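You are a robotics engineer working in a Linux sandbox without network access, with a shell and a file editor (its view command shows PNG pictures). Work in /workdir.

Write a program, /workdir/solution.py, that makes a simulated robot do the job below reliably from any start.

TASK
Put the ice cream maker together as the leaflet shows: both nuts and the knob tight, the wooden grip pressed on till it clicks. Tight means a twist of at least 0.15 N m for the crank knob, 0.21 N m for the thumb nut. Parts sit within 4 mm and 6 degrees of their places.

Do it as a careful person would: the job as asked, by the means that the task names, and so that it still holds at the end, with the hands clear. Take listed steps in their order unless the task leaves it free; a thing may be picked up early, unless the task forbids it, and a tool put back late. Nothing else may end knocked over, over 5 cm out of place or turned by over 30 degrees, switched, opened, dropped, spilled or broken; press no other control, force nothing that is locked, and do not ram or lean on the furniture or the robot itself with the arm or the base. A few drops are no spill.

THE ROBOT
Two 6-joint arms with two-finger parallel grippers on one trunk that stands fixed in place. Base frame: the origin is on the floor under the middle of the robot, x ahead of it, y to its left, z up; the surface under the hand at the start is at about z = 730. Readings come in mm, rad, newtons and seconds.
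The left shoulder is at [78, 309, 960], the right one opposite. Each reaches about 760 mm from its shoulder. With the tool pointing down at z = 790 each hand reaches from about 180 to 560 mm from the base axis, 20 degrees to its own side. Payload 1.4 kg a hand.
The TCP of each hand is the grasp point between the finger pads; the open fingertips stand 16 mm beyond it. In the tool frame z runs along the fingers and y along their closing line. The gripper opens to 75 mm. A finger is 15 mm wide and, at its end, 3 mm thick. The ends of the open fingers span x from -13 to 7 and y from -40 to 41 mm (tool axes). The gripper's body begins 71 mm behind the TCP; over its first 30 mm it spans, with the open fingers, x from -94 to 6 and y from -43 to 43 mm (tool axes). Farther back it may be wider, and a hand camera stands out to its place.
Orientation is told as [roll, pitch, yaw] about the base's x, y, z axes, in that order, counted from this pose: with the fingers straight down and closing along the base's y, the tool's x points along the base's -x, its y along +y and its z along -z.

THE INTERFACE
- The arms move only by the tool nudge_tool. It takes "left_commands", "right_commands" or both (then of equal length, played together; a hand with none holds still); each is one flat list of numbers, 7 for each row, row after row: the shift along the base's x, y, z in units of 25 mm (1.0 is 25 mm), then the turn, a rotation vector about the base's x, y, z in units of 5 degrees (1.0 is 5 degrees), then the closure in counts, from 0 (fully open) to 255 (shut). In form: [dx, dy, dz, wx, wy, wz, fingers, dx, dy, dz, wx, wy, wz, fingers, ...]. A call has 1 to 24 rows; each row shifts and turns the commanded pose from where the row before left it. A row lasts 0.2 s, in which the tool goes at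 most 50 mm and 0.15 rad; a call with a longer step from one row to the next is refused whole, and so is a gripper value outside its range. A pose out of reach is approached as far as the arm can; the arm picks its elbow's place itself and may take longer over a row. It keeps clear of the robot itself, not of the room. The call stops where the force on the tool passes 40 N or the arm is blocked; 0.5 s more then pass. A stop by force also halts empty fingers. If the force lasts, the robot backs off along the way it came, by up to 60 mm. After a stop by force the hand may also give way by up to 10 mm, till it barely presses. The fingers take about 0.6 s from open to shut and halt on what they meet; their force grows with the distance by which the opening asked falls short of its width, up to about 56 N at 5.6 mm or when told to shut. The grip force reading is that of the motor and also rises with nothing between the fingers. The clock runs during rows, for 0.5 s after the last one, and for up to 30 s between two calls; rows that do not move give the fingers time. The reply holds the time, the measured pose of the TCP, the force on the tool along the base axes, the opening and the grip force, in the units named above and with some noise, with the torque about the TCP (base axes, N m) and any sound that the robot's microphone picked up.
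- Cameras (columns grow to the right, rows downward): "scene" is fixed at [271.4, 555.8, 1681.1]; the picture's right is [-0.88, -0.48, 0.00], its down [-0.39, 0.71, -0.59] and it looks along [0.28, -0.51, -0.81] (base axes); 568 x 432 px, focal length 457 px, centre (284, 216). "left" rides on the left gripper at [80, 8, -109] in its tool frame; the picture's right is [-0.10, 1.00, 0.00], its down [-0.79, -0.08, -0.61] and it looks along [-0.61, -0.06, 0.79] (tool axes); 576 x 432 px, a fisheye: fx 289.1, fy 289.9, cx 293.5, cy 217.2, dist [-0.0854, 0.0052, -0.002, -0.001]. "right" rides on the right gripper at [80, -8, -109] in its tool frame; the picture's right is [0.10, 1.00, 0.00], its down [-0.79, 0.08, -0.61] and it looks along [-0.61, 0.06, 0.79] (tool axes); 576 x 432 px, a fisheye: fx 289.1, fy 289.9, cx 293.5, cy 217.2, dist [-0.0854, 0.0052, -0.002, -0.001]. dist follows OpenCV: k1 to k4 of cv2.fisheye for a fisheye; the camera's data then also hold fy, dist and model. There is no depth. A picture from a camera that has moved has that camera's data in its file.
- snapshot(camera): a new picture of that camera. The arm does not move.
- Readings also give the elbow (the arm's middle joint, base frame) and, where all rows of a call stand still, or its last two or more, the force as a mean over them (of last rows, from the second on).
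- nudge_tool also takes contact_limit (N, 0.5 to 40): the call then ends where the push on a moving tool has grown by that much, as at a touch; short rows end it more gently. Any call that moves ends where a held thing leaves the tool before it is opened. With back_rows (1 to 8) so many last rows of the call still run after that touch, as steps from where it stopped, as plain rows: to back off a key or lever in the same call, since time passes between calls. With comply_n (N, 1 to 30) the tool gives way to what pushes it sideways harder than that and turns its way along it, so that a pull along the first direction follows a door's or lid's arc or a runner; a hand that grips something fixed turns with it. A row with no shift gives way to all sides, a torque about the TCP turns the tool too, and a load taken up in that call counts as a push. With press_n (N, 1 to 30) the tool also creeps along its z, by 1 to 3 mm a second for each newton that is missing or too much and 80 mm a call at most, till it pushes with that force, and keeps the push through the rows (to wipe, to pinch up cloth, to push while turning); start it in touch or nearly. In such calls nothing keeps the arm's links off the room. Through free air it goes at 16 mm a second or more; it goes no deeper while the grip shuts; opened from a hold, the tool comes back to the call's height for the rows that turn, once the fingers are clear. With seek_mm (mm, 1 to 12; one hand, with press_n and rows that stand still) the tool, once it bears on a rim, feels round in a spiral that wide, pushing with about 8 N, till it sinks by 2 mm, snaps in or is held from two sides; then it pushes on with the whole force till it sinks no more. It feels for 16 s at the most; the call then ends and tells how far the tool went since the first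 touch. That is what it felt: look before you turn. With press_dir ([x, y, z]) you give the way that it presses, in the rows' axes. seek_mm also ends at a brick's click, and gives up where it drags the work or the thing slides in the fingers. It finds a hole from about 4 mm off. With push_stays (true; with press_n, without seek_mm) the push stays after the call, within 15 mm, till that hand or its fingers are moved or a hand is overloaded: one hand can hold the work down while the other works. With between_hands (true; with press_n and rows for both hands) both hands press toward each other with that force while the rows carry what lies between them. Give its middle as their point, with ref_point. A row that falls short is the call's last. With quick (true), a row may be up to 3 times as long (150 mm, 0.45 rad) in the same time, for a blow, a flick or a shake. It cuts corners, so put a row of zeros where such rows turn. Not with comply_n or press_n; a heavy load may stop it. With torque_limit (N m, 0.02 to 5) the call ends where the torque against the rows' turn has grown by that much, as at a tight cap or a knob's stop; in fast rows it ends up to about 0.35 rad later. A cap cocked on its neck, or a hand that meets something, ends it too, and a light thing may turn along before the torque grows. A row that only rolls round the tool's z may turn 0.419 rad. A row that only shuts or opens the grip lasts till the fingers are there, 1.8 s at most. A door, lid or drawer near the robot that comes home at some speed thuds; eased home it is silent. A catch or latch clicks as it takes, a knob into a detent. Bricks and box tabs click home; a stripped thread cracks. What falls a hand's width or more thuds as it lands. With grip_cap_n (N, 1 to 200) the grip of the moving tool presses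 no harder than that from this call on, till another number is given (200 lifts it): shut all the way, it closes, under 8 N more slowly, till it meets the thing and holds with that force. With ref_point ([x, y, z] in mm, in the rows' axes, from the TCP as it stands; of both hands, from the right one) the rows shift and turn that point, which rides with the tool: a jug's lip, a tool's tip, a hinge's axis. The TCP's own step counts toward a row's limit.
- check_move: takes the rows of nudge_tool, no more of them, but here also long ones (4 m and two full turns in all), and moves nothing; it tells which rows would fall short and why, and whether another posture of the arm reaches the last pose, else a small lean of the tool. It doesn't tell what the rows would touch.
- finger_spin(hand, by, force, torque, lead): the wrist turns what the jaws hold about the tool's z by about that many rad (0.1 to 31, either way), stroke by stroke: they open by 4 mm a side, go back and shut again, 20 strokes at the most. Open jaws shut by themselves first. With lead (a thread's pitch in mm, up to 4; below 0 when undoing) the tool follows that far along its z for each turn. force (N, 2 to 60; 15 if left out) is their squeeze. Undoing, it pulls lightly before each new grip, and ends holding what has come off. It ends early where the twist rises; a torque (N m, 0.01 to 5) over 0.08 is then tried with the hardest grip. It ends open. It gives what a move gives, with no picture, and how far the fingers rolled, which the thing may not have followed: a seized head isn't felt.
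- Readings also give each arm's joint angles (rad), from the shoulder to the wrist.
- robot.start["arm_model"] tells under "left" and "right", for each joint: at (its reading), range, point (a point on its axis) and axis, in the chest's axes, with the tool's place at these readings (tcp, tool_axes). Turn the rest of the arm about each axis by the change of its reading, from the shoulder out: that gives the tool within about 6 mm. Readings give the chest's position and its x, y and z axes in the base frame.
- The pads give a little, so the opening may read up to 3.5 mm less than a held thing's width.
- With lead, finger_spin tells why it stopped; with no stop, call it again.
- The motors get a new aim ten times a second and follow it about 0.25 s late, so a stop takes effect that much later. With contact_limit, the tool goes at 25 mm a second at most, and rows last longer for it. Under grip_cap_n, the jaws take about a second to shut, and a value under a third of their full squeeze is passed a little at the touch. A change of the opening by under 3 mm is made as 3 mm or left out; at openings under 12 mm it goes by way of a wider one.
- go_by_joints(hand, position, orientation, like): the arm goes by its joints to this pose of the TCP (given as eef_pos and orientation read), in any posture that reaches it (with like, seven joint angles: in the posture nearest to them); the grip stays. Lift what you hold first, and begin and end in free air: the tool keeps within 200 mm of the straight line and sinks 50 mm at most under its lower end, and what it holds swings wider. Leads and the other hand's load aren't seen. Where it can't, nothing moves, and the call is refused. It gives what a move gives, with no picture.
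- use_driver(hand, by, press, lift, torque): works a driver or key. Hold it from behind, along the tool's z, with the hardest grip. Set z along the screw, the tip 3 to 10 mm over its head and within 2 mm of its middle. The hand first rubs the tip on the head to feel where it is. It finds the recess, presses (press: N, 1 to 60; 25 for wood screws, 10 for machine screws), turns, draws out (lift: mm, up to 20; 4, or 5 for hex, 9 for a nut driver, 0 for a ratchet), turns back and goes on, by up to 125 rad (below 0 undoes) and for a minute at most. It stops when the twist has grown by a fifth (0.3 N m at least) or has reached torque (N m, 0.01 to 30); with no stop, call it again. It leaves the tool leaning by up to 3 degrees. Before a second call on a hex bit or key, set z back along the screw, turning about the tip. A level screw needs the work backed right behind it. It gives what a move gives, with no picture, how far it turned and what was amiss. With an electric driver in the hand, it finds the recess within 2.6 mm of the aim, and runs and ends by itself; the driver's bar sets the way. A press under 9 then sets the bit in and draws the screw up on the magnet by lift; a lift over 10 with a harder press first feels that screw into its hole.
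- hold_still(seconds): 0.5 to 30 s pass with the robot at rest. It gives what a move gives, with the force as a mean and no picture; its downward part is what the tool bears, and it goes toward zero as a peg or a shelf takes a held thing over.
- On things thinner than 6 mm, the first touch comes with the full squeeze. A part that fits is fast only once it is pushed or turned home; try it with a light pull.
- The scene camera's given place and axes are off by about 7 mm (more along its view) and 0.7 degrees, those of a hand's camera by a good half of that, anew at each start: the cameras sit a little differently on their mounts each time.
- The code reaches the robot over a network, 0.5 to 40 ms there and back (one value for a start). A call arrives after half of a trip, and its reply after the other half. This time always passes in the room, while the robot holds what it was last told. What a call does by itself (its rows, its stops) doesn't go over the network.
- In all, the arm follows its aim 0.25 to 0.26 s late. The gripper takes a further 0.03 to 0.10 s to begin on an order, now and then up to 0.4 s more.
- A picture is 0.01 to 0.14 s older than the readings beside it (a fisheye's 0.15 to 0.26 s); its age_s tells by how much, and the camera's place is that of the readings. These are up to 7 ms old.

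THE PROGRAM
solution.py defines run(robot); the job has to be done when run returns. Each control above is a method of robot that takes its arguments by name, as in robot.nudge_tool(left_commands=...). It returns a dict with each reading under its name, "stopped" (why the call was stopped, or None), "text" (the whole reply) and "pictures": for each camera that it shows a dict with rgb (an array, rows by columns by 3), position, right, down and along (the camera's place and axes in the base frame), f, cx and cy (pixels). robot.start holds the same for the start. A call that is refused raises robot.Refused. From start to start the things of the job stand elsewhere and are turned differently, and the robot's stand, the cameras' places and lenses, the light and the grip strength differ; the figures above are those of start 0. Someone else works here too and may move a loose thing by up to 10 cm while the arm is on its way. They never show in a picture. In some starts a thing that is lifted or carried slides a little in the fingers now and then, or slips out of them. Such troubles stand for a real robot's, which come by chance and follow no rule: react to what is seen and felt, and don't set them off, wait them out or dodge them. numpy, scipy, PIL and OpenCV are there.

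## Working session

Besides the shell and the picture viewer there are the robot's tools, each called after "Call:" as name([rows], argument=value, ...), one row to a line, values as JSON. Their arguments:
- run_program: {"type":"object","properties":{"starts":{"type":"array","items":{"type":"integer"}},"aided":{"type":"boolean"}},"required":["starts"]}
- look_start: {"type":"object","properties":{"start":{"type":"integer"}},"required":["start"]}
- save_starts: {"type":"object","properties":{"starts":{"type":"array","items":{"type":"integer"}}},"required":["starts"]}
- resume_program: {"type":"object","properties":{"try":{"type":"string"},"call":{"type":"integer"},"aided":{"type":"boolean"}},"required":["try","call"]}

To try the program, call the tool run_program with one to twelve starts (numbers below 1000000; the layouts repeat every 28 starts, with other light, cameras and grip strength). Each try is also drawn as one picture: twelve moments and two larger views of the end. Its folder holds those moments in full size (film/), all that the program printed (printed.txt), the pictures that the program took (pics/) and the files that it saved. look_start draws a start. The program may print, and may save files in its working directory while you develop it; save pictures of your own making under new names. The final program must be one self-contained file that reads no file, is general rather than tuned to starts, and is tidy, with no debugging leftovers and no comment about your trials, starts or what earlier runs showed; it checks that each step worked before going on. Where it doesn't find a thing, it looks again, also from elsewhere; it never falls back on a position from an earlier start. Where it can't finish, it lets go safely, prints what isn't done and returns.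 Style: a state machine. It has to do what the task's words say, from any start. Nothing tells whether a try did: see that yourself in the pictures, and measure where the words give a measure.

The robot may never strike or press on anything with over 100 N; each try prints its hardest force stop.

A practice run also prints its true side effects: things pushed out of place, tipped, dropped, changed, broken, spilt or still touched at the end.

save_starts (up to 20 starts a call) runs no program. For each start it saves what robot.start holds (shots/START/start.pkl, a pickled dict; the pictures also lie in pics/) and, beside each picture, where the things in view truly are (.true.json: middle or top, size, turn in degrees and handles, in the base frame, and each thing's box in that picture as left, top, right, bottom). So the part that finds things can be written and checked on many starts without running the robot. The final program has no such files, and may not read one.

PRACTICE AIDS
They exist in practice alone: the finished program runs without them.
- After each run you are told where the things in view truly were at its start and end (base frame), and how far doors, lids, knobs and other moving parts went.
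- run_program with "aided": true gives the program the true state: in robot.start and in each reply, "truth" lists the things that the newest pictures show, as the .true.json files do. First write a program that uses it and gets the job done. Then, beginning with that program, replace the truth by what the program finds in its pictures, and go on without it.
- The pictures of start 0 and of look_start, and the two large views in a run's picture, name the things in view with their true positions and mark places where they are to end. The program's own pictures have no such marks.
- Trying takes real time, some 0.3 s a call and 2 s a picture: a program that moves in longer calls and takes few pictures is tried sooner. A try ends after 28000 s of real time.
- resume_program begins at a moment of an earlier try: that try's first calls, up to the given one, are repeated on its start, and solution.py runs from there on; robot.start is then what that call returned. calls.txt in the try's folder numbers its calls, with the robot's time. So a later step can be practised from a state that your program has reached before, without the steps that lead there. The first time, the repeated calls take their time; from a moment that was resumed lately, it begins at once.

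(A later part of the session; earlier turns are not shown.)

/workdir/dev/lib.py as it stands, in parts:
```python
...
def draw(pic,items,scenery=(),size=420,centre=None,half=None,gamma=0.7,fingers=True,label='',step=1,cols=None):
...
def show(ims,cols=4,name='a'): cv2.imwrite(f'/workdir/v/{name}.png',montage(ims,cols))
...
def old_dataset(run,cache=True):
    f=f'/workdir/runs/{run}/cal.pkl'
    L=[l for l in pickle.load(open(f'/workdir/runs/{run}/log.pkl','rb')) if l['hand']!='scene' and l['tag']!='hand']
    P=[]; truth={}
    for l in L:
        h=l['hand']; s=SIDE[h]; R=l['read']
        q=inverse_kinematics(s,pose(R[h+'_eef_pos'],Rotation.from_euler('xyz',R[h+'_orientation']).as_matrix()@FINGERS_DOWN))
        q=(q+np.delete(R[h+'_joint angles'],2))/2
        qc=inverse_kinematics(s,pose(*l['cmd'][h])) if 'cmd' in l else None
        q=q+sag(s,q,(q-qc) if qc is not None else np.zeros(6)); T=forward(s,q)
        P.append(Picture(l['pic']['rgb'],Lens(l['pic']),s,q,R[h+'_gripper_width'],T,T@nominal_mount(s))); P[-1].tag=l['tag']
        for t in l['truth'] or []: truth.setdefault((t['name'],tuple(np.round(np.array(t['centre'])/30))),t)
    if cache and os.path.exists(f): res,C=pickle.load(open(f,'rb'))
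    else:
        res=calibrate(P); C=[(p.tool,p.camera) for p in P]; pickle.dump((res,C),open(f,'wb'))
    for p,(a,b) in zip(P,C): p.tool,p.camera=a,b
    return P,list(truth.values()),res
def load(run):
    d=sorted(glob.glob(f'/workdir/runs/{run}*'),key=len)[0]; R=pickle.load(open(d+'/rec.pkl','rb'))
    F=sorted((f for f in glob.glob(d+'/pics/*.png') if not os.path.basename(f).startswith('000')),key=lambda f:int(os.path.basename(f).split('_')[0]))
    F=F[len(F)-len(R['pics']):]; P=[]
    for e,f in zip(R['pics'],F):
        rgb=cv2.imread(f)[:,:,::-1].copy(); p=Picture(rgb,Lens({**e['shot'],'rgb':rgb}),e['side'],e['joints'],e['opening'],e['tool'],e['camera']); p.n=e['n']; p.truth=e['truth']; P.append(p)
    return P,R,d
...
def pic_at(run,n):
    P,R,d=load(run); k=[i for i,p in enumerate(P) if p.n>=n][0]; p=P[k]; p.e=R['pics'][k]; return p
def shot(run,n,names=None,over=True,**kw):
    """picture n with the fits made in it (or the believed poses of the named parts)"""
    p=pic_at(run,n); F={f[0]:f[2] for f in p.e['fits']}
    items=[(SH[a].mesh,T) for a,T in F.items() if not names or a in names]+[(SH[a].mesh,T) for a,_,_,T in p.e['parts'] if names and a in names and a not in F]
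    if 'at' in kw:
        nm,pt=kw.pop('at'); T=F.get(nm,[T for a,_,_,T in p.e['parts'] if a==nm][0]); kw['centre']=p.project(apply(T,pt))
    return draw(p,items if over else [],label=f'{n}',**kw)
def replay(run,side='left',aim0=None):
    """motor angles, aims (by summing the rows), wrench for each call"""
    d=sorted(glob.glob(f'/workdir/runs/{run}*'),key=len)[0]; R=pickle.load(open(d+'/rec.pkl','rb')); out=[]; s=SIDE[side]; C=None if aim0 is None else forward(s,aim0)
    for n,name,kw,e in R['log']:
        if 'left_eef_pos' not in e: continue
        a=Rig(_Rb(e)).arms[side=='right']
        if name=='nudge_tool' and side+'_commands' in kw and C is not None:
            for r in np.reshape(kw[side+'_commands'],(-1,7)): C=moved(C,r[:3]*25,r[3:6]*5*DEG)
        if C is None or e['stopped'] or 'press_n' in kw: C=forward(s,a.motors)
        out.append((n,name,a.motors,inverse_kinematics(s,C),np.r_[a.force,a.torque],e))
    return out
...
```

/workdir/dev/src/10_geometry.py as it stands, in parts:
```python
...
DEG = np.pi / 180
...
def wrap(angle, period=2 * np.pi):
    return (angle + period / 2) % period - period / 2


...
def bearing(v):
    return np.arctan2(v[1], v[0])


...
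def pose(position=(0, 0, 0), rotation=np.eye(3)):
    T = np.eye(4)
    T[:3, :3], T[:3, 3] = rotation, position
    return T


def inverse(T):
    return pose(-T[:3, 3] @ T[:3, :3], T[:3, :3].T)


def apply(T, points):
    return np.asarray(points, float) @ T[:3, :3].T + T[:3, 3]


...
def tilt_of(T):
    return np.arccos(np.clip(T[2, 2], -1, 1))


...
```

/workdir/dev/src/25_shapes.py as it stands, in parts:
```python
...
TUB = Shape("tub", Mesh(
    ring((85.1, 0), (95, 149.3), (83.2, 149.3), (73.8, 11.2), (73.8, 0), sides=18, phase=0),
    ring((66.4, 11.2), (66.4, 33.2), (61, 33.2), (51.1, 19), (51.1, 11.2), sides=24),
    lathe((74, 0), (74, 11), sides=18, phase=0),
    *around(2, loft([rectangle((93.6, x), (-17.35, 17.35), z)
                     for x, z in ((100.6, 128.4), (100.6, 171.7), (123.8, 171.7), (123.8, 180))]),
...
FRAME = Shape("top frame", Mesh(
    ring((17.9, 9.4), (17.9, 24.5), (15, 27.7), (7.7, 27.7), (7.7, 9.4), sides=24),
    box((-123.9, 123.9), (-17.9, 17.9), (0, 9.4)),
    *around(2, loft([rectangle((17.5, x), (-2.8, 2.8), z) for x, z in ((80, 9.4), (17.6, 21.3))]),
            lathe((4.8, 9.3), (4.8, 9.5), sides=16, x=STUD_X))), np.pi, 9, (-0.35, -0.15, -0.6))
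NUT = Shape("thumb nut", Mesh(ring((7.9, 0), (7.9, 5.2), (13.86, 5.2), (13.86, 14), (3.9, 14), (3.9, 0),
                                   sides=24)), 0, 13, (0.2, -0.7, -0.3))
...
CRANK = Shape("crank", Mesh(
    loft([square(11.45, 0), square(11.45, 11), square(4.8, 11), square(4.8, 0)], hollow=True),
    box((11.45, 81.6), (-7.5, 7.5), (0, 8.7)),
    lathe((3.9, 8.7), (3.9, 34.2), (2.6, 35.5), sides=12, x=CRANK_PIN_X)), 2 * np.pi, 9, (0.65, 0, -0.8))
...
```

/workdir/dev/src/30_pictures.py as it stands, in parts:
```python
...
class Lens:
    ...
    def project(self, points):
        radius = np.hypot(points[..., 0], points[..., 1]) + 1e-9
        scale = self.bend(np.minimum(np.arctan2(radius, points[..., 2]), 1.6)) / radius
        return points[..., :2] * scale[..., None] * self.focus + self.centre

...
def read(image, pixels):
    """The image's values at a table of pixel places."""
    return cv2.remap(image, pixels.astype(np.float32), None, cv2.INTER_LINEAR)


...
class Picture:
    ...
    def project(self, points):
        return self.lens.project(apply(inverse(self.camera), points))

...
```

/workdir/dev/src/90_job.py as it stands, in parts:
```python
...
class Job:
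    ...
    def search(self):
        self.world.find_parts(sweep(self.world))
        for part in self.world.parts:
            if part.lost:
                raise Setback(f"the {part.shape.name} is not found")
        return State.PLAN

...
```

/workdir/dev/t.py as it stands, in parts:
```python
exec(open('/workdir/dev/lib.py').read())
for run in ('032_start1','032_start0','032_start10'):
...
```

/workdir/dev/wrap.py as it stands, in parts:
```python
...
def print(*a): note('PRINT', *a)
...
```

```bash
cd /workdir && cat > dev/j.py <<'E'
"""j.py run from to [side]: joints, aims and wrench of each call"""
exec(open('/workdir/dev/lib.py').read())
run,lo,hi=sys.argv[1],int(sys.argv[2]),int(sys.argv[3]); side=(sys.argv+['left'])[4]
d=sorted(glob.glob(f'/workdir/runs/{run}*'),key=len)[0]; R=pickle.load(open(d+'/rec.pkl','rb'))
np.set_printoptions(precision=1)
for n,name,m,aim,F,e in replay(run,side):
    if lo<=n<=hi:
        kw=[l[2] for l in R['log'] if l[0]==n][0]; rows=kw.get(side+'_commands',[])
        print(n,name[:4],len(rows)//7,'q',(m/DEG).round(),'lead',None if aim is None else ((aim-m)/DEG).round(1),'p',np.array(e[side+'_eef_pos']),'F',F[:3].round(),'w',e[side+'_gripper_width'],(e['stopped'] or '')[:40],*[l for l in e['text'].split('\n') if l.startswith('heard')])
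E
python3 dev/j.py 033_start25 586 600 | tr -s ' '; python3 dev/j.py 033_start22 898 907 | tr -s ' ';  python3 dev/j.py 033_start6 943 957 | tr -s ' '
```

```text
586 nudg 3 q [35. 17. 91. 76. 93. 67.] lead [-0.3 0.3 0.3 0.4 -0.2 -0.3] p [300.1 95.1 952.8] F [ 0. -0. 0.] w 26.2 
587 nudg 3 q [35. 17. 93. 74. 93. 67.] lead [-0.1 0.1 0.2 0. 0.3 -0.2] p [300.6 95. 945.7] F [0. 0. 2.] w 26.2 
588 nudg 3 q [35. 17. 93. 74. 94. 67.] lead [-0.2 0.9 0.9 -0.6 1. -0.2] p [300.6 95.1 945.5] F [-0. 1. 4.] w 26.2 
589 nudg 24 q [ 46. 19. 90. 73. 92. -29.] lead [ 0.1 -0.4 0.7 -0.9 0.2 -0.9] p [293.7 97.4 950. ] F [ 2. -1. 5.] w 26.2 
590 nudg 19 q [ 47. 7. 105. 71. 91. -113.] lead [-0.5 -0.5 0.9 -0.1 -0.4 -0.9] p [298. 106.2 946.8] F [ 2. -1. 4.] w 26.2 
591 nudg 4 q [ 47. 7. 105. 71. 91. -113.] lead [-0.5 -1.8 -1. 1.1 -0.8 -0.6] p [298.1 106.9 946.9] F [ 1. -1. -5.] w 26.2 
592 nudg 4 q [ 47. 7. 105. 71. 91. -113.] lead [-0.3 -0.3 0.7 -0.9 -0.6 -0. ] p [298.2 106.6 946.6] F [ 0. -2. 4.] w 26.2 
593 nudg 2 q [ 47. 7. 105. 71. 91. -113.] lead [-0.3 -0.2 0.7 -0.7 -0.6 -0. ] p [298.8 106. 946.6] F [-0. -1. 1.] w 40.3 
594 nudg 24 q [37. 20. 90. 68. 95. 54.] lead [-0.7 -0.8 1.5 5. -1.6 -0.2] p [322.4 77.6 937.6] F [ 5. -4. 0.] w 41.4 
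595 nudg 9 q [ 33. 10. 102. 68. 97. 116.] lead [ 1.1 -0.3 1.1 3. -3.9 -0.4] p [327.6 100.7 937.8] F [8. 1. 3.] w 41.2 
596 nudg 6 q [ 33. 10. 102. 68. 97. 116.] lead [ 1.3 0. 1.2 3.6 -4.5 -1. ] p [326.8 101. 937.6] F [5. 3. 2.] w 41.2 
597 nudg 5 q [ 34. 10. 102. 69. 96. 115.] lead [ 1.2 -0.1 1.6 4. -5. -1.1] p [318.6 97.6 938. ] F [6. 3. 2.] w 41.2 
598 nudg 3 q [ 34. 10. 103. 70. 94. 115.] lead [ 1.1 -0.3 1.8 4.2 -4.9 -1.4] p [311.8 95.1 938.4] F [6. 1. 3.] w 41.2 
599 nudg 3 q [ 34. 10. 103. 70. 93. 115.] lead [ 1. 0.2 1.9 4.5 -4.3 -1.4] p [307.7 93.4 938.2] F [7. 2. 6.] w 41.2 
600 nudg 2 q [ 35. 10. 104. 73. 90. 114.] lead [-0. 0.3 1. 1.8 -1.2 -1. ] p [285.5 90.5 936.6] F [ 2. -1. 3.] w 0.0 
898 nudg 5 q [ 41. 13. 99. 67. 88. -113.] lead [-0.2 -0.9 0.1 0.4 0.4 -0.4] p [348.5 99.5 938.2] F [ 1. -2. 2.] w 26.2 
899 nudg 3 q [ 41. 13. 99. 67. 88. -112.] lead [-0.1 -0. -0. 0.1 0.1 -0.1] p [348.2 99. 937.9] F [ 1. -2. 2.] w 26.2 
900 nudg 2 q [ 41. 13. 99. 67. 88. -112.] lead [-0.1 -0.1 0. 0. 0.1 -0.1] p [348.2 99.1 937.8] F [ 1. -0. 0.] w 40.2 
901 nudg 24 q [29. 24. 85. 71. 89. 52.] lead [-0.2 -1.2 0.8 -0.1 0. 0.8] p [353.1 97. 938.7] F [ 3. -1. 2.] w 40.2 
902 nudg 9 q [ 28. 14. 98. 68. 89. 115.] lead [ 0.2 -1.4 1. -0.5 0.2 0.4] p [352.7 96.9 939.1] F [ 2. -0. 2.] w 40.2 
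903 nudg 3 q [ 27. 14. 98. 68. 89. 115.] lead [ 0.5 -1.3 0.7 -0.3 0.7 0.5] p [352.5 98.3 938.7] F [ 3. -2. -0.] w 40.2 
904 nudg 3 q [ 28. 14. 99. 68. 89. 115.] lead [ 0.3 -1.1 0.3 0.1 0.4 0.3] p [349.8 98.2 938. ] F [-0. -0. -1.] w 40.3 
905 nudg 2 q [ 28. 14. 99. 67. 89. 113.] lead [ 0.2 -1.1 0.2 0.6 0.4 2.3] p [349.5 97.4 938.3] F [2. 0. 0.] w 37.9 
906 nudg 4 q [ 28. 14. 99. 67. 89. 111.] lead [-0. -0.1 0. 0.4 0.1 2. ] p [349.5 96.3 938.1] F [0. 0. 0.] w 37.3 
907 nudg 4 q [ 28. 14. 99. 67. 89. 111.] lead [ 0. 0. -0. 0. 0. 0.] p [349.7 95. 938.9] F [0. 0. 3.] w 26.6 stopped in row 4 (left hand): the held t
943 nudg 3 q [22. 17. 84. 79. 91. 57.] lead [-0.6 1.1 -0.2 -0.6 -0.3 -1. ] p [350.2 147.9 985.2] F [ 0. -1. 0.] w 22.8 
944 nudg 3 q [22. 17. 84. 78. 91. 57.] lead [-0.6 1.9 0.3 -0.9 0.4 -1. ] p [351.1 148. 984.1] F [-1. -1. 2.] w 22.8 
945 nudg 17 q [29. 21. 79. 79. 90. -4.] lead [-0.2 0.8 -0.1 -0.9 -0.2 -1.6] p [348.4 144.1 982.3] F [1. 0. 1.] w 22.8 
946 nudg 3 q [29. 22. 78. 80. 90. -4.] lead [-0.3 1. -2.2 0.9 -0.1 -0.8] p [347.9 144.6 983. ] F [-2. 2. -5.] w 22.8 
947 nudg 3 q [29. 21. 78. 80. 90. -3.] lead [-0.1 0.2 -0.2 0.3 -0.1 -0.4] p [347.9 144.1 983. ] F [ 3. -0. 0.] w 22.8 
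948 nudg 2 q [29. 21. 78. 80. 90. -3.] lead [-0.2 0.2 -0.3 0.1 -0.1 -0.4] p [346.9 143.9 983.1] F [ 2. -1. 0.] w 36.9 
949 nudg 18 q [ 21. 6. 97. 76. 90. 112.] lead [-0.1 0.1 0.2 -0.8 0.1 -0. ] p [343.8 148.6 982.9] F [ 3. -0. 2.] w 36.9 
950 nudg 3 q [ 20. 7. 97. 76. 90. 112.] lead [-0.4 1.2 -0.7 -1.1 0.6 -0.5] p [345.7 149.6 980.3] F [-2. 1. -1.] w 36.9 
951 nudg 3 q [ 20. 7. 97. 76. 90. 112.] lead [-0.4 1.3 -0.8 -1.2 0.7 -0.8] p [346.2 149.7 980. ] F [-1. 1. -1.] w 36.9 
952 nudg 3 q [ 20. 7. 97. 76. 90. 112.] lead [-0.4 1.5 -1. -1.4 0.7 -1. ] p [346.2 149.8 979.8] F [-1. 0. -1.] w 36.9 
953 nudg 3 q [ 20. 7. 97. 75. 90. 112.] lead [-0.4 1.3 -0.8 -0.9 0.8 -0.8] p [350. 148.6 979.9] F [ 0. -0. 0.] w 36.9 
954 nudg 2 q [ 20. 7. 97. 75. 90. 112.] lead [-0.4 1.2 -0.7 -0.6 0.8 -0.8] p [351.3 148.1 980. ] F [-1. -1. 0.] w 23.0 
955 nudg 10 q [22. 17. 85. 78. 90. 53.] lead [-0.2 1.5 -1. 0. 0.7 -3.3] p [347.8 144.1 979.8] F [ 1. -1. 2.] w 23.6 
956 nudg 2 q [22. 17. 85. 78. 90. 53.] lead [-0.3 1.5 -1. -0.1 0.7 -3.3] p [347.4 144.2 979.9] F [-0. -1. 3.] w 23.0 
957 nudg 3 q [22. 18. 84. 78. 90. 51.] lead [-0.2 1.5 -1.1 -0.3 0.6 -4.5] p [346.7 144. 980. ] F [-0. -1. 1.] w 23.2 
```

```bash
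cd /workdir && cat > dev/t.py <<'E'
exec(open('/workdir/dev/lib.py').read())
ims=[]
for run,n in (('033_start22',725),('033_start22',743),('033_start25',506),('033_start25',584)):
    ims.append(shot(run,n,['thumb nut'],half=60,over=False,at=('thumb nut',(0,0,7)),size=330) if 0 else None)
    p=pic_at(run,n); F={f[0]:f[2] for f in p.e['fits']}; c=p.project(apply(F['thumb nut'],(0,0,4)))
    ims[-1]=draw(p,[],centre=c,half=55,size=330,label=str(n)); ims.append(draw(p,[(NUT.mesh,F['thumb nut']),(TUB.mesh,F['tub']),(FRAME.mesh,F['tub']@pose((0,0,181)))],centre=c,half=55,size=330))
show(ims,4)
E
python3 dev/t.py
```

```text
(no output)
```

View /workdir/v/a.png

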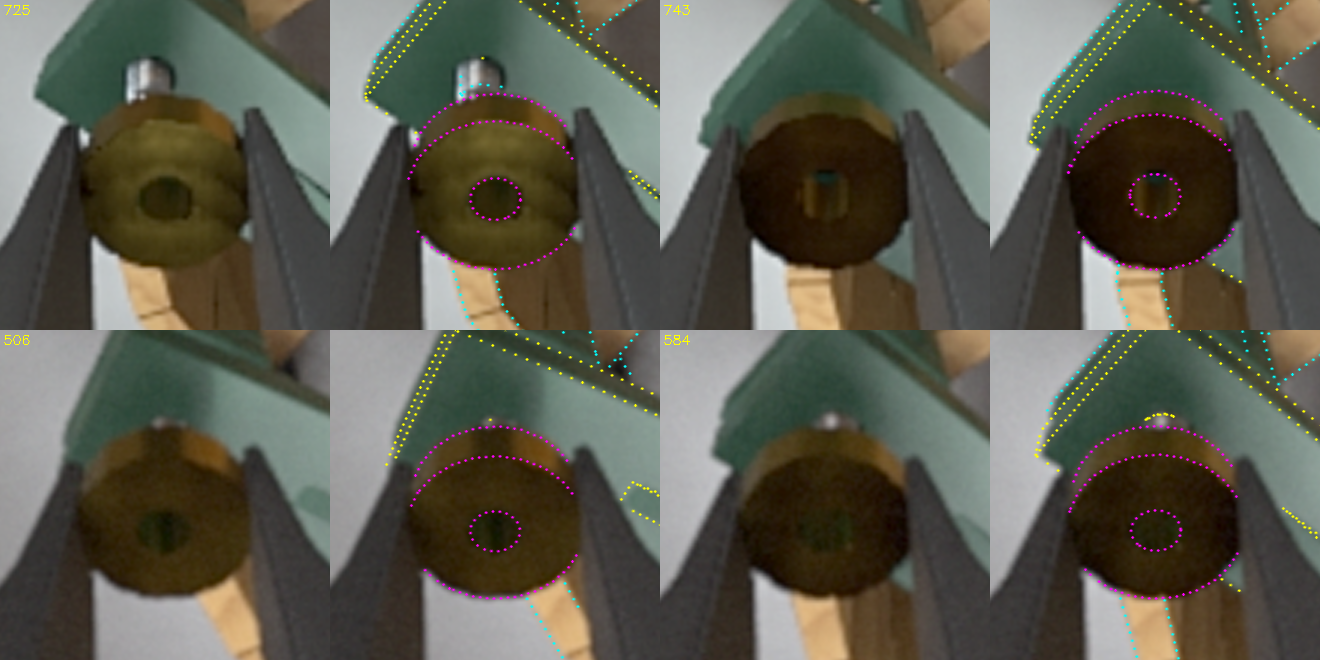

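```bash
cd /workdir && python3 dev/m.py 033_start1 0 2000 -s | tail -22 | head -14; python3 dev/m.py 033_start1 820 935 | sed -n '/FETCH crank/,$p'; cat > dev/t.py <<'E'
exec(open('/workdir/dev/lib.py').read())
ims=[]
for n in (895,909,930,935,940,966):
    p=pic_at('033_start6',n); F={a:T for a,_,_,T in p.e['parts']}; F.update({f[0]:f[2] for f in p.e['fits']}); c=p.project(apply(F['crank'],(30,0,10)))
    ims.append(draw(p,[(CRANK.mesh,F['crank'])],centre=c,half=130,size=440,label=str(n),step=2))
show(ims,3)
E
python3 dev/t.py
```

```text
801 FETCH crank left lean 20 [415. -69.] -> [382. 231.]
815 see dasher 0.00/0 0.00/0 [0 0 0] [0 0 0] NONE
818 see dasher 0.00/0 0.00/0 [0 0 0] [0 0 0] NONE
834 truth crank [8.7 -36.3 214.] yaw -74.00 tilt 10
835 FETCH knob right lean 0 [323. -181.] -> [340 20]
864 FETCH knob left lean 0 [340 21.] -> [386. 232.]
887 see dasher 0.30/28 0.30/28 [-0.1 -0.1 0] [0 -0.1 1.8] NONE
891 see dasher 0.20/7 0.16/4 [0.3 -0.6 0] [0.6 0.3 1.8] NONE
899 see dasher 0.00/0 0.00/0 [0 0 0] [0 0 0] NONE
923 at release:2133 check_in_place:1847
923 PRINT Setback: the knob is not seen in its place.
929 truth crank knob [0 -1. 235.5] yaw -90.00 tilt 0
930 FETCH knob left lean 19 [384. 230] -> [377. 439.]
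944 see knob 0.07/74 0.22/87 [-3.7 -1.5 -8.1] [0.8 2.8 0.3] NONE
```

View /workdir/v/a.png

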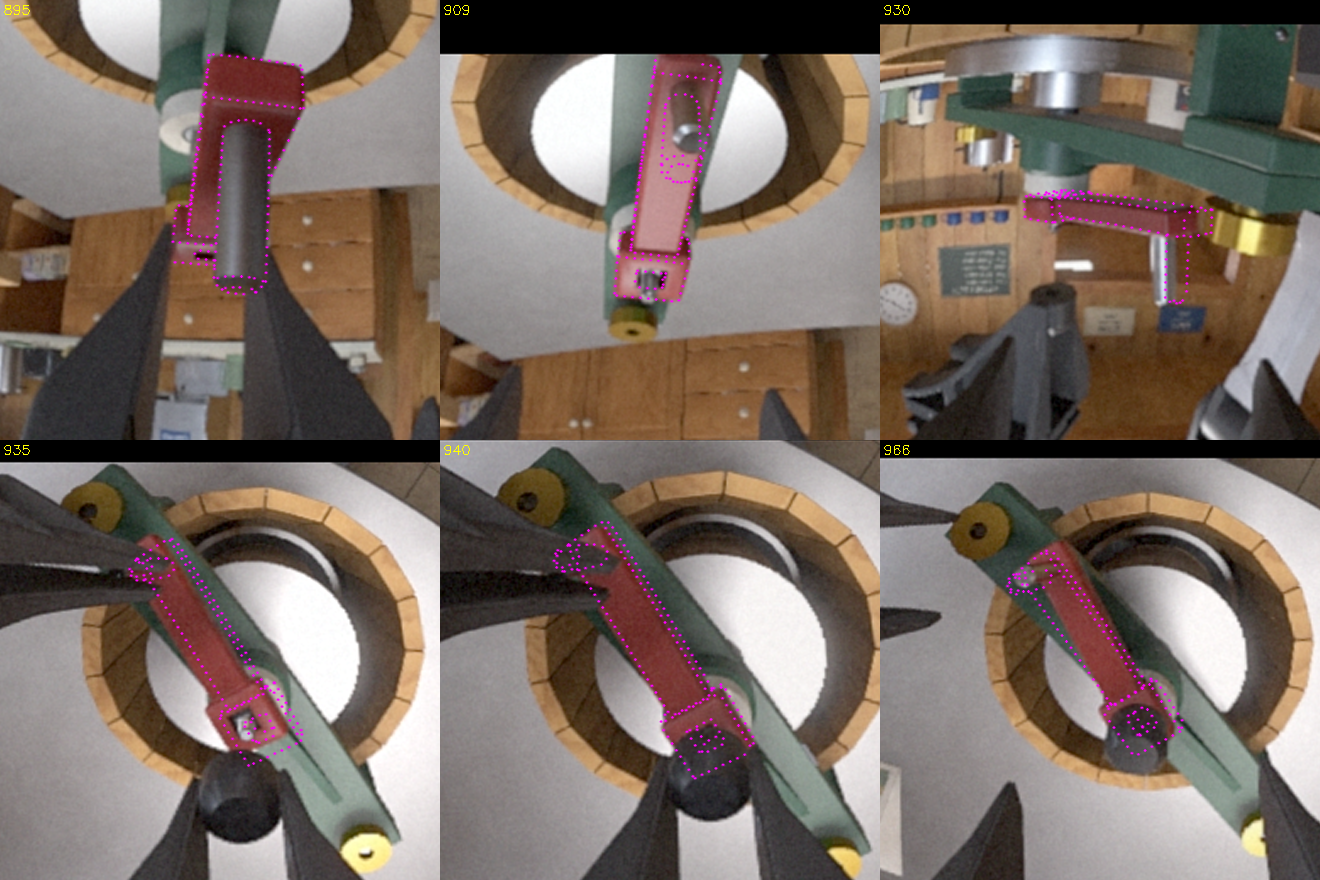

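```bash
cd /workdir && python3 dev/m.py 033_start0 -s; python3 dev/m.py 033_start0 225 ; python3 dev/j.py 033_start0 236 262 | tr -s ' ' | cut -c1-150; grep -h "heard" runs/033*/notes.txt | cut -c1-100 | head -20; for s in 1 6 10 22 25; do echo == $s; python3 dev/m.py 033_start$s -s | grep -E "PRINT" | head -5 | cut -c1-140; done
```

```text
0 SURVEY
64 FETCH can left lean 20 [447. 122.] -> [442. 476.]
92 FETCH lid left lean 21 [449. 336.] -> [577. 439.]
118 DRAG tub left lean 60 [736. 170] -> [315. 324.]
127 at drag:2093 drag:1858 close_on:1724
127 PRINT Setback: the fingers have not closed on the tub.
133 DRAG tub left lean 60 [738. 168.] -> [315. 324.]
181 DRAG tub left lean 4 [352. 274.] -> [302. 283.]
201 FETCH can left lean 20 [443. 477.] -> [370 233.]
247 truth cream can [-0.9 -1.1 11.5] yaw 73.00 tilt 0
247 FETCH dasher left lean 75 [750 297.] -> [383. 284.]
258 at insert:2108 travel:1687
258 PRINT Setback: a pose is out of the left arm's reach.
264 see dasher 0.28/160 0.31/179 [-6.6 4.1 6.7] [1.4 1.7 0.1] NONE
264 at put_down:2102 put_down:1790 see_in_hand:1642
264 PRINT Setback: the dasher is not seen in the fingers.
271 see dasher 0.25/176 0.34/156 [-11.7 3. -9.] [1.1 4.1 1.4] NONE
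271 at put_down:2102 put_down:1790 see_in_hand:1642
271 PRINT Setback: the dasher is not seen in the fingers.
278 see dasher 0.34/177 0.36/174 [-5.5 3.1 4.4] [1.2 2. 0.8] NONE
278 at put_down:2102 put_down:1790 see_in_hand:1642
278 PRINT Setback: the dasher is not seen in the fingers.
240 lower from 143.9 to 0.3 (0.0) in 18 [-1. 0.4] [-0.1 0.2 0.1]
240 RELEASE
246 see can 0.71/422 [-1.1 0.3 0.3] [-0.1 -0.3 0]
247 PLAN
247 truth cream can [-0.9 -1.1 11.5] yaw 73.00 tilt 0
247 FETCH dasher left lean 75 [750 297.] -> [383. 284.]
250 see dasher 0.60/54 [-2.6 1.6 0.6] [0 -0.1 -0.6]
257 see dasher 0.44/180 0.35/149 [-21.5 0 -0.5] [0.5 6.9 2.]
258 INSERT
258 at insert:2108 travel:1687
258 PRINT Setback: a pose is out of the left arm's reach.
258 RECOVER
261 PUT_DOWN
264 see dasher 0.28/160 0.31/179 [-6.6 4.1 6.7] [1.4 1.7 0.1] NONE
264 at put_down:2102 put_down:1790 see_in_hand:1642
264 PRINT Setback: the dasher is not seen in the fingers.
265 RECOVER
268 PUT_DOWN
271 see dasher 0.25/176 0.34/156 [-11.7 3. -9.] [1.1 4.1 1.4] NONE
271 at put_down:2102 put_down:1790 see_in_hand:1642
271 PRINT Setback: the dasher is not seen in the fingers.
272 RECOVER
275 PUT_DOWN
278 see dasher 0.34/177 0.36/174 [-5.5 3.1 4.4] [1.2 2. 0.8] NONE
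278 at put_down:2102 put_down:1790 see_in_hand:1642
278 PRINT Setback: the dasher is not seen in the fingers.
236 nudg 3 q [ 10. 6. 116. 40. 85. -7.] lead [-0.4 0.2 -0.2 -1.2 0.1 -0.6] p [375.7 235.6 903.8] F [ 0. 0. -1.] w 3.8 
237 nudg 3 q [ 10. 6. 117. 38. 85. -7.] lead [-0.3 0.3 -0.3 -1.3 0.3 -0.4] p [375.2 235.2 895.8] F [-1. -0. -2.] w 3.8 
238 nudg 3 q [ 10. 7. 119. 36. 85. -7.] lead [-0.4 0.4 -0.4 -1.2 0.3 -0.4] p [374.7 235.5 887.1] F [ 0. 1. -2.] w 3.8 
239 nudg 3 q [ 10. 7. 120. 34. 85. -7.] lead [-0.2 0.4 -0.6 -1.2 0.5 -0.4] p [374.3 236. 878.2] F [-0. -1. -1.] w 3.8 
240 nudg 4 q [ 10. 8. 120. 34. 85. -7.] lead [-0.2 1.2 0.2 -0.4 0.7 -0.5] p [373.8 235.7 877.6] F [-1. -0. 2.] w 3.8 
241 nudg 3 q [ 10. 7. 120. 34. 85. -7.] lead [-0.3 0.1 0. 0. -0.1 -0.1] p [373.5 234.3 878.1] F [1. 1. 0.] w 3.8 
242 nudg 2 q [ 10. 7. 120. 34. 85. -7.] lead [-0.2 0.1 -0.2 0. -0. -0.1] p [373.1 234.8 877.4] F [ 0. -0. 1.] w 21.6 
243 nudg 6 q [ 10. 4. 112. 45. 85. -7.] lead [-0.1 -0.5 -0.8 0.5 -0. -0. ] p [371.2 234.9 927.8] F [-0. 0. -1.] w 21.6 
244 nudg 2 q [ 10. 4. 112. 45. 85. -7.] lead [-0. -0.4 -0.8 0.5 0.1 -0. ] p [371.3 235. 928. ] F [ 1. -0. -1.] w 75.0 
245 hold 0 q [ 10. 4. 112. 45. 85. -7.] lead [-0. -0.4 -0.8 0.5 0.1 -0. ] p [371.4 235. 928. ] F [ 1. 0. -1.] w 75.0 
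247 hold 0 q [ 10. 4. 112. 45. 85. -7.] lead [-0. -0.4 -0.8 0.5 0.1 -0. ] p [371.4 235. 928.1] F [ 1. -0. -2.] w 75.0 
248 nudg 13 q [-2. 50. 63. -8. 82. -3.] lead [-0.4 1.4 -1.6 -0.4 -0.8 0.3] p [751.5 298.8 981.4] F [-4. -0. 0.] w 75.0 
249 hold 0 q [-2. 50. 63. -8. 82. -3.] lead [-0.4 1.4 -1.6 -0.4 -0.8 0.3] p [751.7 299. 981.6] F [-4. -2. -0.] w 75.0 
251 nudg 5 q [ -2. 51. 65. -11. 81. -3.] lead [-0.4 1.7 -0.7 -0.2 -0.7 0.1] p [751.3 302.9 966.8] F [0. 0. 0.] w 42.0 
252 nudg 3 q [ -2. 52. 64. -11. 80. -3.] lead [-0.2 1.6 -1.7 0.6 -0.4 0.1] p [752.1 302.8 964.2] F [-6. 0. 0.] w 42.0 
253 nudg 8 q [ -2. 56. 69. -20. 81. -3.] lead [-0.1 1.3 -0.2 -0.5 0.1 -0. ] p [754.6 302.8 910.6] F [-0. -1. 0.] w 42.0 
254 nudg 2 q [ -2. 57. 69. -20. 81. -3.] lead [-0.1 1.1 -0.3 -0.2 0.1 0. ] p [754.7 303.4 908.5] F [-4. 0. 2.] w 13.2 
255 nudg 8 q [-2. 53. 62. -7. 81. -3.] lead [-0.2 -1.4 -1.4 -1.1 0. -0.1] p [751. 301.9 957.1] F [ 1. -0. -1.] w 14.3 
256 hold 0 q [-2. 53. 62. -7. 81. -3.] lead [-0.2 -1.4 -1.5 -1. -0.2 -0.1] p [751.2 302.1 957.5] F [-1. 0. -0.] w 2.3 
258 hold 0 q [-2. 53. 62. -7. 81. -3.] lead [-0.2 -1.3 -1.5 -1. -0.2 -0.1] p [751.3 302.1 957.8] F [ 2. 0. -1.] w 2.3 
259 nudg 5 q [-2. 53. 62. -7. 81. -3.] lead [-0.1 -0.1 -0.1 -0.1 0.1 -0. ] p [750.9 300.5 955.9] F [ 0. -1. 1.] w 2.3 
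260 nudg 5 q [-2. 52. 58. 2. 81. -3.] lead [ 0. -1.8 -1.9 -1.1 -0. 0. ] p [743.7 300.7 961.3] F [ 0. 0. -3.] w 2.3 
261 nudg 0 q [-2. 52. 58. 2. 81. -3.] lead [-0.1 -1.8 -1.9 -1.1 -0.1 0. ] p [743.7 299.8 961.3] F [-0. -1. -4.] w 2.3 
262 nudg 5 q [ -2. 52. 68. -20. 79. -3.] lead [-0.3 -1.1 0.1 -1.7 -0.8 0.2] p [755.7 300. 961.1] F [ 3. 1. -0.] w 2.3 
== 1
923 PRINT Setback: the knob is not seen in its place.
944 PRINT Setback: the knob is not seen in the fingers.
953 PRINT Setback: the left arm was stopped: stopped in row 7 (left hand): the held thing left the tool; .
1021 PRINT lost knob [452. 344. 729.] true ([447.0, 472.0, 828.0], 86)
1022 PRINT Setback: no way is found to go on.
== 6
966 PRINT Setback: the knob is not seen in its place.
990 PRINT Setback: the knob is not seen in the fingers.
992 PRINT Setback: the left arm was stopped: stopped in row 1 (left hand): the held thing left the tool; .
1064 PRINT lost knob no true ([400.0, 355.0, 829.0], 86)
1064 PRINT Setback: the knob is not found.
== 10
630 PRINT Setback: the fingers have not closed on the nut.
675 PRINT Setback: the fingers have not closed on the nut.
696 PRINT Setback: the nut is not seen in the fingers.
701 PRINT Setback: the left arm was stopped: stopped in row 13 (left hand): the held thing left the tool; .
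== 22
294 PRINT Setback: the right arm was stopped: stopped in row 8 (right hand): the held thing left the tool; .
362 PRINT lost top frame [493. -228. 731.] true ([497.0, -233.0, 744.0], 0)
404 PRINT Setback: the left arm was stopped: stopped in row 7 (left hand): the held thing left the tool; .
471 PRINT lost top frame [535. 129. 731.] true ([541.0, 124.0, 744.0], 0)
905 PRINT Setback: the fingers have not closed on the nut.
== 25
296 PRINT Setback: the right arm was stopped: stopped in row 6 (right hand): the held thing left the tool; .
364 PRINT lost top frame [499. -309. 729.] true ([505.0, -291.0, 744.0], 0)
368 PRINT Setback: the top frame is not where it was.
433 PRINT lost top frame [433. -334. 728.] true ([439.0, -318.0, 744.0], 0)
516 PRINT Setback: the nut has not taken the thread.
```

```bash
cd /workdir && python3 dev/m.py 033_start22 280 300; python3 dev/j.py 033_start22 288 295 right | tr -s ' ' | sed 's/lead \[[^]]*\]//' | cut -c1-150;  python3 dev/m.py 033_start22 390 406; python3 dev/j.py 033_start22 398 404 | tr -s ' ' | sed 's/lead \[[^]]*\]//'| cut -c1-150; python3 dev/m.py 033_start25 280 297; python3 dev/j.py 033_start25 291 296 right | tr -s ' ' | sed 's/lead \[[^]]*\]//' | cut -c1-150; python3 dev/j.py 033_start0 124 128 | tr -s ' ' | cut -c1-150
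```

```text
280 see lid 0.68/265 [-0.9 0.2 0.6] [-0.3 0 0]
281 PLAN
281 truth can lid [-1.2 0.7 149.] yaw 43.00 tilt 0
282 FETCH top frame right lean 40 [485. -327.] -> [535. 135.]
285 see top frame 0.80/488 [0.2 1.1 0.1] [-0.1 0 0]
292 see top frame 0.62/395 [0.3 1. 0.5] [-0.5 0.8 -0.9]
293 PUT_DOWN
294 at put_down:2102 put_down:1789 travel:1689 swing:945 send:929
294 PRINT Setback: the right arm was stopped: stopped in row 8 (right hand): the held thing left the tool; .
294 RECOVER
300 PLAN
300 SEARCH
288 nudg 3 q [-13. 44. 101. 24. 53. -74.]  p [ 488.7 -330.9 752.9] F [-1. 0. -1.] w 64.0 
289 nudg 2 q [-13. 44. 101. 24. 53. -73.]  p [ 489.5 -330.2 754. ] F [-2. -0. 1.] w 34.6 
290 nudg 6 q [-13. 39. 100. 32. 53. -73.]  p [ 480.9 -328.7 786.6] F [ 0. 0. -5.] w 34.6 
291 hold 0 q [-13. 39. 100. 32. 53. -73.]  p [ 481. -328.8 786.7] F [-1. -1. -4.] w 34.6 
293 hold 0 q [-13. 39. 100. 32. 53. -73.]  p [ 481.1 -328.8 786.8] F [ 0. -1. -4.] w 34.6 
294 nudg 24 q [ 7. 37. 93. 30. 61. -48.]  p [ 504.7 -189.6 825.2] F [-1. -1. -0.] w 0.0 stopped in row 8 (right hand): the held 
295 nudg 0 q [ 7. 37. 93. 30. 61. -48.]  p [ 504. -189.9 825. ] F [ 0. -0. -0.] w 0.0 
391 see top frame 0.69/480 [0.6 1.6 2.1] [0.2 -0.1 -1.8]
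392 PLAN
393 FETCH top frame left lean 20 [542. 147.] -> [372. 212.]
396 see top frame 0.80/529 [1.4 -2.7 -0.1] [-0.1 -0.1 -0.1]
402 see top frame 0.74/481 [0.2 -0.1 -0.5] [0.5 0.2 1.3]
403 INSERT
404 at insert:2108 travel:1689 swing:945 send:929
404 PRINT Setback: the left arm was stopped: stopped in row 7 (left hand): the held thing left the tool; .
404 RECOVER
398 nudg 5 q [ 16. 64. 57. 51. 70. -67.]  p [547.3 138.8 757. ] F [-1. 0. 1.] w 63.5 
399 nudg 2 q [ 16. 64. 57. 51. 70. -67.]  p [549. 137.7 758.9] F [-3. 0. 2.] w 35.2 
400 nudg 7 q [ 16. 62. 53. 59. 70. -67.]  p [541.5 140.2 787.3] F [-4. 0. -4.] w 35.2 
401 hold 0 q [ 16. 62. 53. 59. 70. -67.]  p [542. 140.2 788.3] F [-1. -0. -4.] w 35.2 
403 hold 0 q [ 16. 62. 53. 59. 70. -67.]  p [542.1 140.2 788.5] F [-1. -0. -3.] w 35.2 
404 nudg 17 q [ 18. 54. 37. 77. 70. -64.]  p [537.3 120.5 928.9] F [-1. 0. 1.] w 0.0 stopped in row 7 (left hand): the held t heard: thud
281 lower from 95.3 to 0.0 (0.0) in 12 [0.5 0.5] [0.1 0.1 0.1]
281 RELEASE
287 see lid 0.69/253 [0.2 -0.1 0.8] [-0.2 -0.3 0]
288 PLAN
288 truth can lid [-0.4 0.9 149.] yaw -9.00 tilt 0
289 FETCH top frame right lean 40 [501. -308.] -> [335. 168.]
292 see top frame 0.68/442 [1.6 0.9 -0.5] [0 0.3 -0.1]
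296 at fetch:2097 take:1765 rise:1712 glide:961 send:929
296 PRINT Setback: the right arm was stopped: stopped in row 6 (right hand): the held thing left the tool; .
296 RECOVER
291 hold 0 q [ 3. 28. 119. -7. 97. 11.]  p [ 509.9 -291.7 809.5] F [-1. -1. 1.] w 75.0 
293 nudg 5 q [ 3. 31. 120. -11. 97. 12.]  p [ 507.6 -288.2 787. ] F [ 0. -1. 2.] w 64.0 
294 nudg 5 q [ 3. 37. 120. -17. 97. 12.]  p [ 507.4 -290.5 756.3] F [-1. 0. 0.] w 64.0 
295 nudg 2 q [ 3. 37. 120. -16. 97. 12.]  p [ 507.2 -290.1 756. ] F [-2. -1. 1.] w 35.7 
296 nudg 6 q [ 3. 29. 119. -8. 98. 12.]  p [ 507.5 -288.9 799.1] F [ 1. -0. -1.] w 0.0 stopped in row 6 (right hand): the held 
124 nudg 6 q [ 8. 67. 45. 9. 80. -1.] lead [ 0.1 1.6 -0.8 -0.1 -0.1 -0.3] p [743.4 172.2 871.9] F [ 3. -1. 1.] w 39.9 
125 nudg 4 q [ 8. 67. 45. 9. 80. -1.] lead [ 0.2 0.8 -1. -0.2 0. -0.3] p [744.8 170.7 875.8] F [-3. 1. -1.] w 39.9 
126 nudg 3 q [ 8. 67. 45. 8. 81. -1.] lead [ 0.1 0.7 -0.8 0.2 0.1 -0. ] p [744.1 170.9 871.4] F [-1. 0. 0.] w 39.9 
127 nudg 2 q [ 9. 66. 45. 9. 79. -2.] lead [ 0. 0.8 -0.8 -0.1 1.4 0.6] p [742.1 167. 871.7] F [1. 0. 0.] w 14.7 
128 nudg 3 q [ 9. 66. 46. 8. 79. -2.] lead [ 0. 0.2 -0.3 0.2 0.2 0.1] p [741.7 166.5 872. ] F [ 4. -0. 1.] w 14.7 
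```

```bash
cd /workdir && cat > dev/t.py <<'E'
exec(open('/workdir/dev/lib.py').read())
ims=[]
for run,n in (('033_start22',292),('033_start22',402)):
    p=pic_at(run,n); F={f[0]:f[2] for f in p.e['fits']}; c=p.project(apply(F['top frame'],(0,0,14)))
    ims.append(draw(p,[(FRAME.mesh,F['top frame'])],centre=c,half=90,size=440,label=str(n),step=2))
for run in sorted(glob.glob('/workdir/runs/03[23]_start*')):
    R=pickle.load(open(run+'/rec.pkl','rb')); seen=None
    for e in R['pics']:
        for a,L,c,T in e['parts']:
            if a=='top frame' and c in('left','right') and (seen is None or e['n']>seen+25):
                F=[f[2] for f in e['fits'] if f[0]==a]
                if not F: continue
                G=inverse(F[-1])@e['tool']; seen=e['n']; print(run[-11:],e['n'],c,'tip',apply(G,(0,0,15.7)).round(1),'lean %.0f'%(180-tilt_of(G)/DEG),'close yaw %.0f'%(wrap(bearing(G[:3,1])-np.pi/2,np.pi)/DEG),e['opening'])
p=pic_at('033_start0',257); ims.append(draw(p,[],size=440))
show(ims,3)
E
python3 dev/t.py
```

```text
/032_start1 214 left tip [-4.4 -2.8 15.6] lean 39 close yaw 36 35.3
/033_start1 208 left tip [-3.2 -2.  14.8] lean 37 close yaw 36 35.3
033_start10 271 left tip [-3.  -1.9 16. ] lean 38 close yaw 36 35.2
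033_start22 292 right tip [ 3.3 -1.1 14.9] lean 41 close yaw -17 34.6
033_start22 375 right tip [ 5.3 -1.5 14.9] lean 41 close yaw -17 34.6
033_start22 402 left tip [-3.6 -2.2 13.6] lean 20 close yaw 35 35.2
033_start22 482 left tip [-1.1 -0.5 12.7] lean 20 close yaw 36 35.2
033_start25 444 right tip [-2.5  0.1 14.6] lean 40 close yaw 0 35.5
033_start25 472 right tip [-2.3  0.1 14.5] lean 39 close yaw 0 35.5
/033_start6 304 left tip [-2.6  2.  15.1] lean 20 close yaw -35 35.3
```

View /workdir/v/a.png

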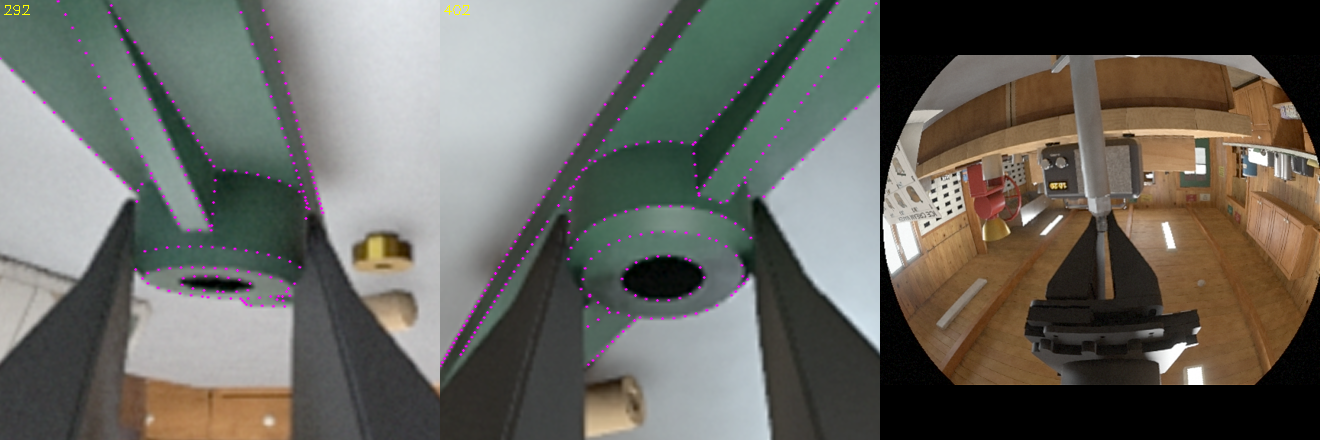

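```bash
cd /workdir && cat > dev/t.py <<'E'
exec(open('/workdir/dev/lib.py').read())
import re
F=[];B=[]
for d in glob.glob('/workdir/runs/033_start*/notes.txt'):
    for l in open(d):
        m=re.search(r'roll (\S+) at \S+ twist (\S+) Tz (\S+).* w (\S+)',l)
        if m: (B if float(m[4])>33 else F).append((float(m[2]),1000*float(m[3])))
F=np.array(F);B=np.array(B); print(len(F),np.percentile(F,[1,10,50,90,95,97],axis=0).T,len(B),np.percentile(B,[1,10,50,90,99],axis=0).T,sep='\n')
print(F[(F[:,1]>125)|(F[:,0]>170)].astype(int).tolist())
E
python3 dev/t.py; grep -h "lower" runs/033*/notes.txt | grep -v "(8.2)\|(-2.0)" | sed 's/.*from//; s/in .*//' | awk '{k=int($1/10); a[k]=a[k]" "$3} END{for(k in a) print k*10, a[k]}'; grep -h "TEXT" runs/033*/notes.txt | cut -d']' -f2 | cut -c1-60 | sort | uniq -c
```

```text
745
[[ 48.44  87.   144.   216.6  260.   287.72]
 [ -5.6   20.    50.    90.   128.   150.  ]]
78
[[-114.31  -70.6   -24.5    31.     68.28]
 [ -73.8   -50.    -20.      0.     24.6 ]]
[[179, 130], [249, 280], [308, 390], [335, 350], [388, 370], [187, 20], [180, 60], [186, 50], [195, 20], [175, 60], [177, 20], [218, 30], [172, -20], [187, 70], [173, 30], [173, 80], [208, 50], [184, 60], [178, 70], [207, 40], [172, 50], [183, 80], [176, 60], [177, 50], [179, 0], [196, 60], [176, 40], [187, 60], [221, 150], [260, 220], [285, 270], [335, 390], [391, 490], [282, 230], [357, 300], [151, 210], [295, 330], [342, 400], [383, 470], [129, 130], [179, 60], [175, 60], [179, 70], [176, 50], [171, 10], [184, 20], [183, 30], [213, 30], [179, 10], [172, 100], [226, 150], [385, 350], [183, 80], [171, 50], [172, 40], [176, 10], [175, 10], [249, 80], [185, 30], [181, 50], [189, 70], [193, 50], [205, 50], [185, 40], [194, 50], [173, 30], [205, 50], [194, 0], [221, 30], [189, 40], [180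, 10], [321, 250], [378, 350], [184, 20], [372, 270], [515, 440], [174, 80], [182, 40], [212, 60], [180, 40], [196, 50], [192, 80], [174, 30], [187, 50], [177, 60], [172, 90], [198, 70], [194, 50], [196, 30], [195, 60], [174, 80], [208, 20], [200, 60], [187, 60], [198, 70], [181, 90], [196, 60], [246, 40], [207, 110], [216, 90], [237, 70], [226, 90], [282, 120], [236, 140], [257, 110], [210, 90], [202, 40], [225, 40], [205, 110], [315, 140], [330, 110], [268, 110], [276, 120], [229, 70], [266, 100], [302, 120], [249, 110], [256, 110], [269, 110], [285, 90], [203, 90], [226, 80], [282, 120], [224, 140], [242, 160], [250, 70], [240, 120], [213, 80], [174, 90], [201, 70], [237, 80], [181, 70], [197, 50], [208, 90], [218, 40], [173, 60], [192, 80], [204, 50], [202, 30], [204, 50], [219, 70], [202, 40], [198, 90], [249, 60], [235, 70], [291, 100], [265, 140], [292, 160], [297, 130], [292, 160], [216, 150], [222, 100], [217, 80], [280, 70], [236, 80], [268, 140], [304, 140], [272, 90], [205, 140], [256, 110], [289, 130], [260, 110], [262, 140], [256, 150], [258, 100], [193, 60], [235, 90], [207, 40], [215, 100], [208, 60], [197, 70], [180, 60], [175, 80], [217, 80], [220, 70], [209, 90], [213, 70], [179, 50], [190, 30], [180, 60], [179, 50], [189, 70], [176, 40], [171, 50], [245, 30], [208, 60], [180, 90], [211, 80], [184, 60], [244, 20], [186, 80], [171, 80], [188, 70], [197, 60], [194, 20], [197, 50], [188, 100], [182, 50], [175, 100]]
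20  0.9 1.9
30  -0.6 -0.8 -1.4
40  36.5 -0.7
60  -0.4 -0.1 -0.5 36.5 26.2
90  -0.6 -1.6 -0.4 0.0 -1.0
140  0.3 -0.5 -0.3 -0.8 -0.5 -0.4 -1.4 0.7 -0.5 -0.1 -1.4
```

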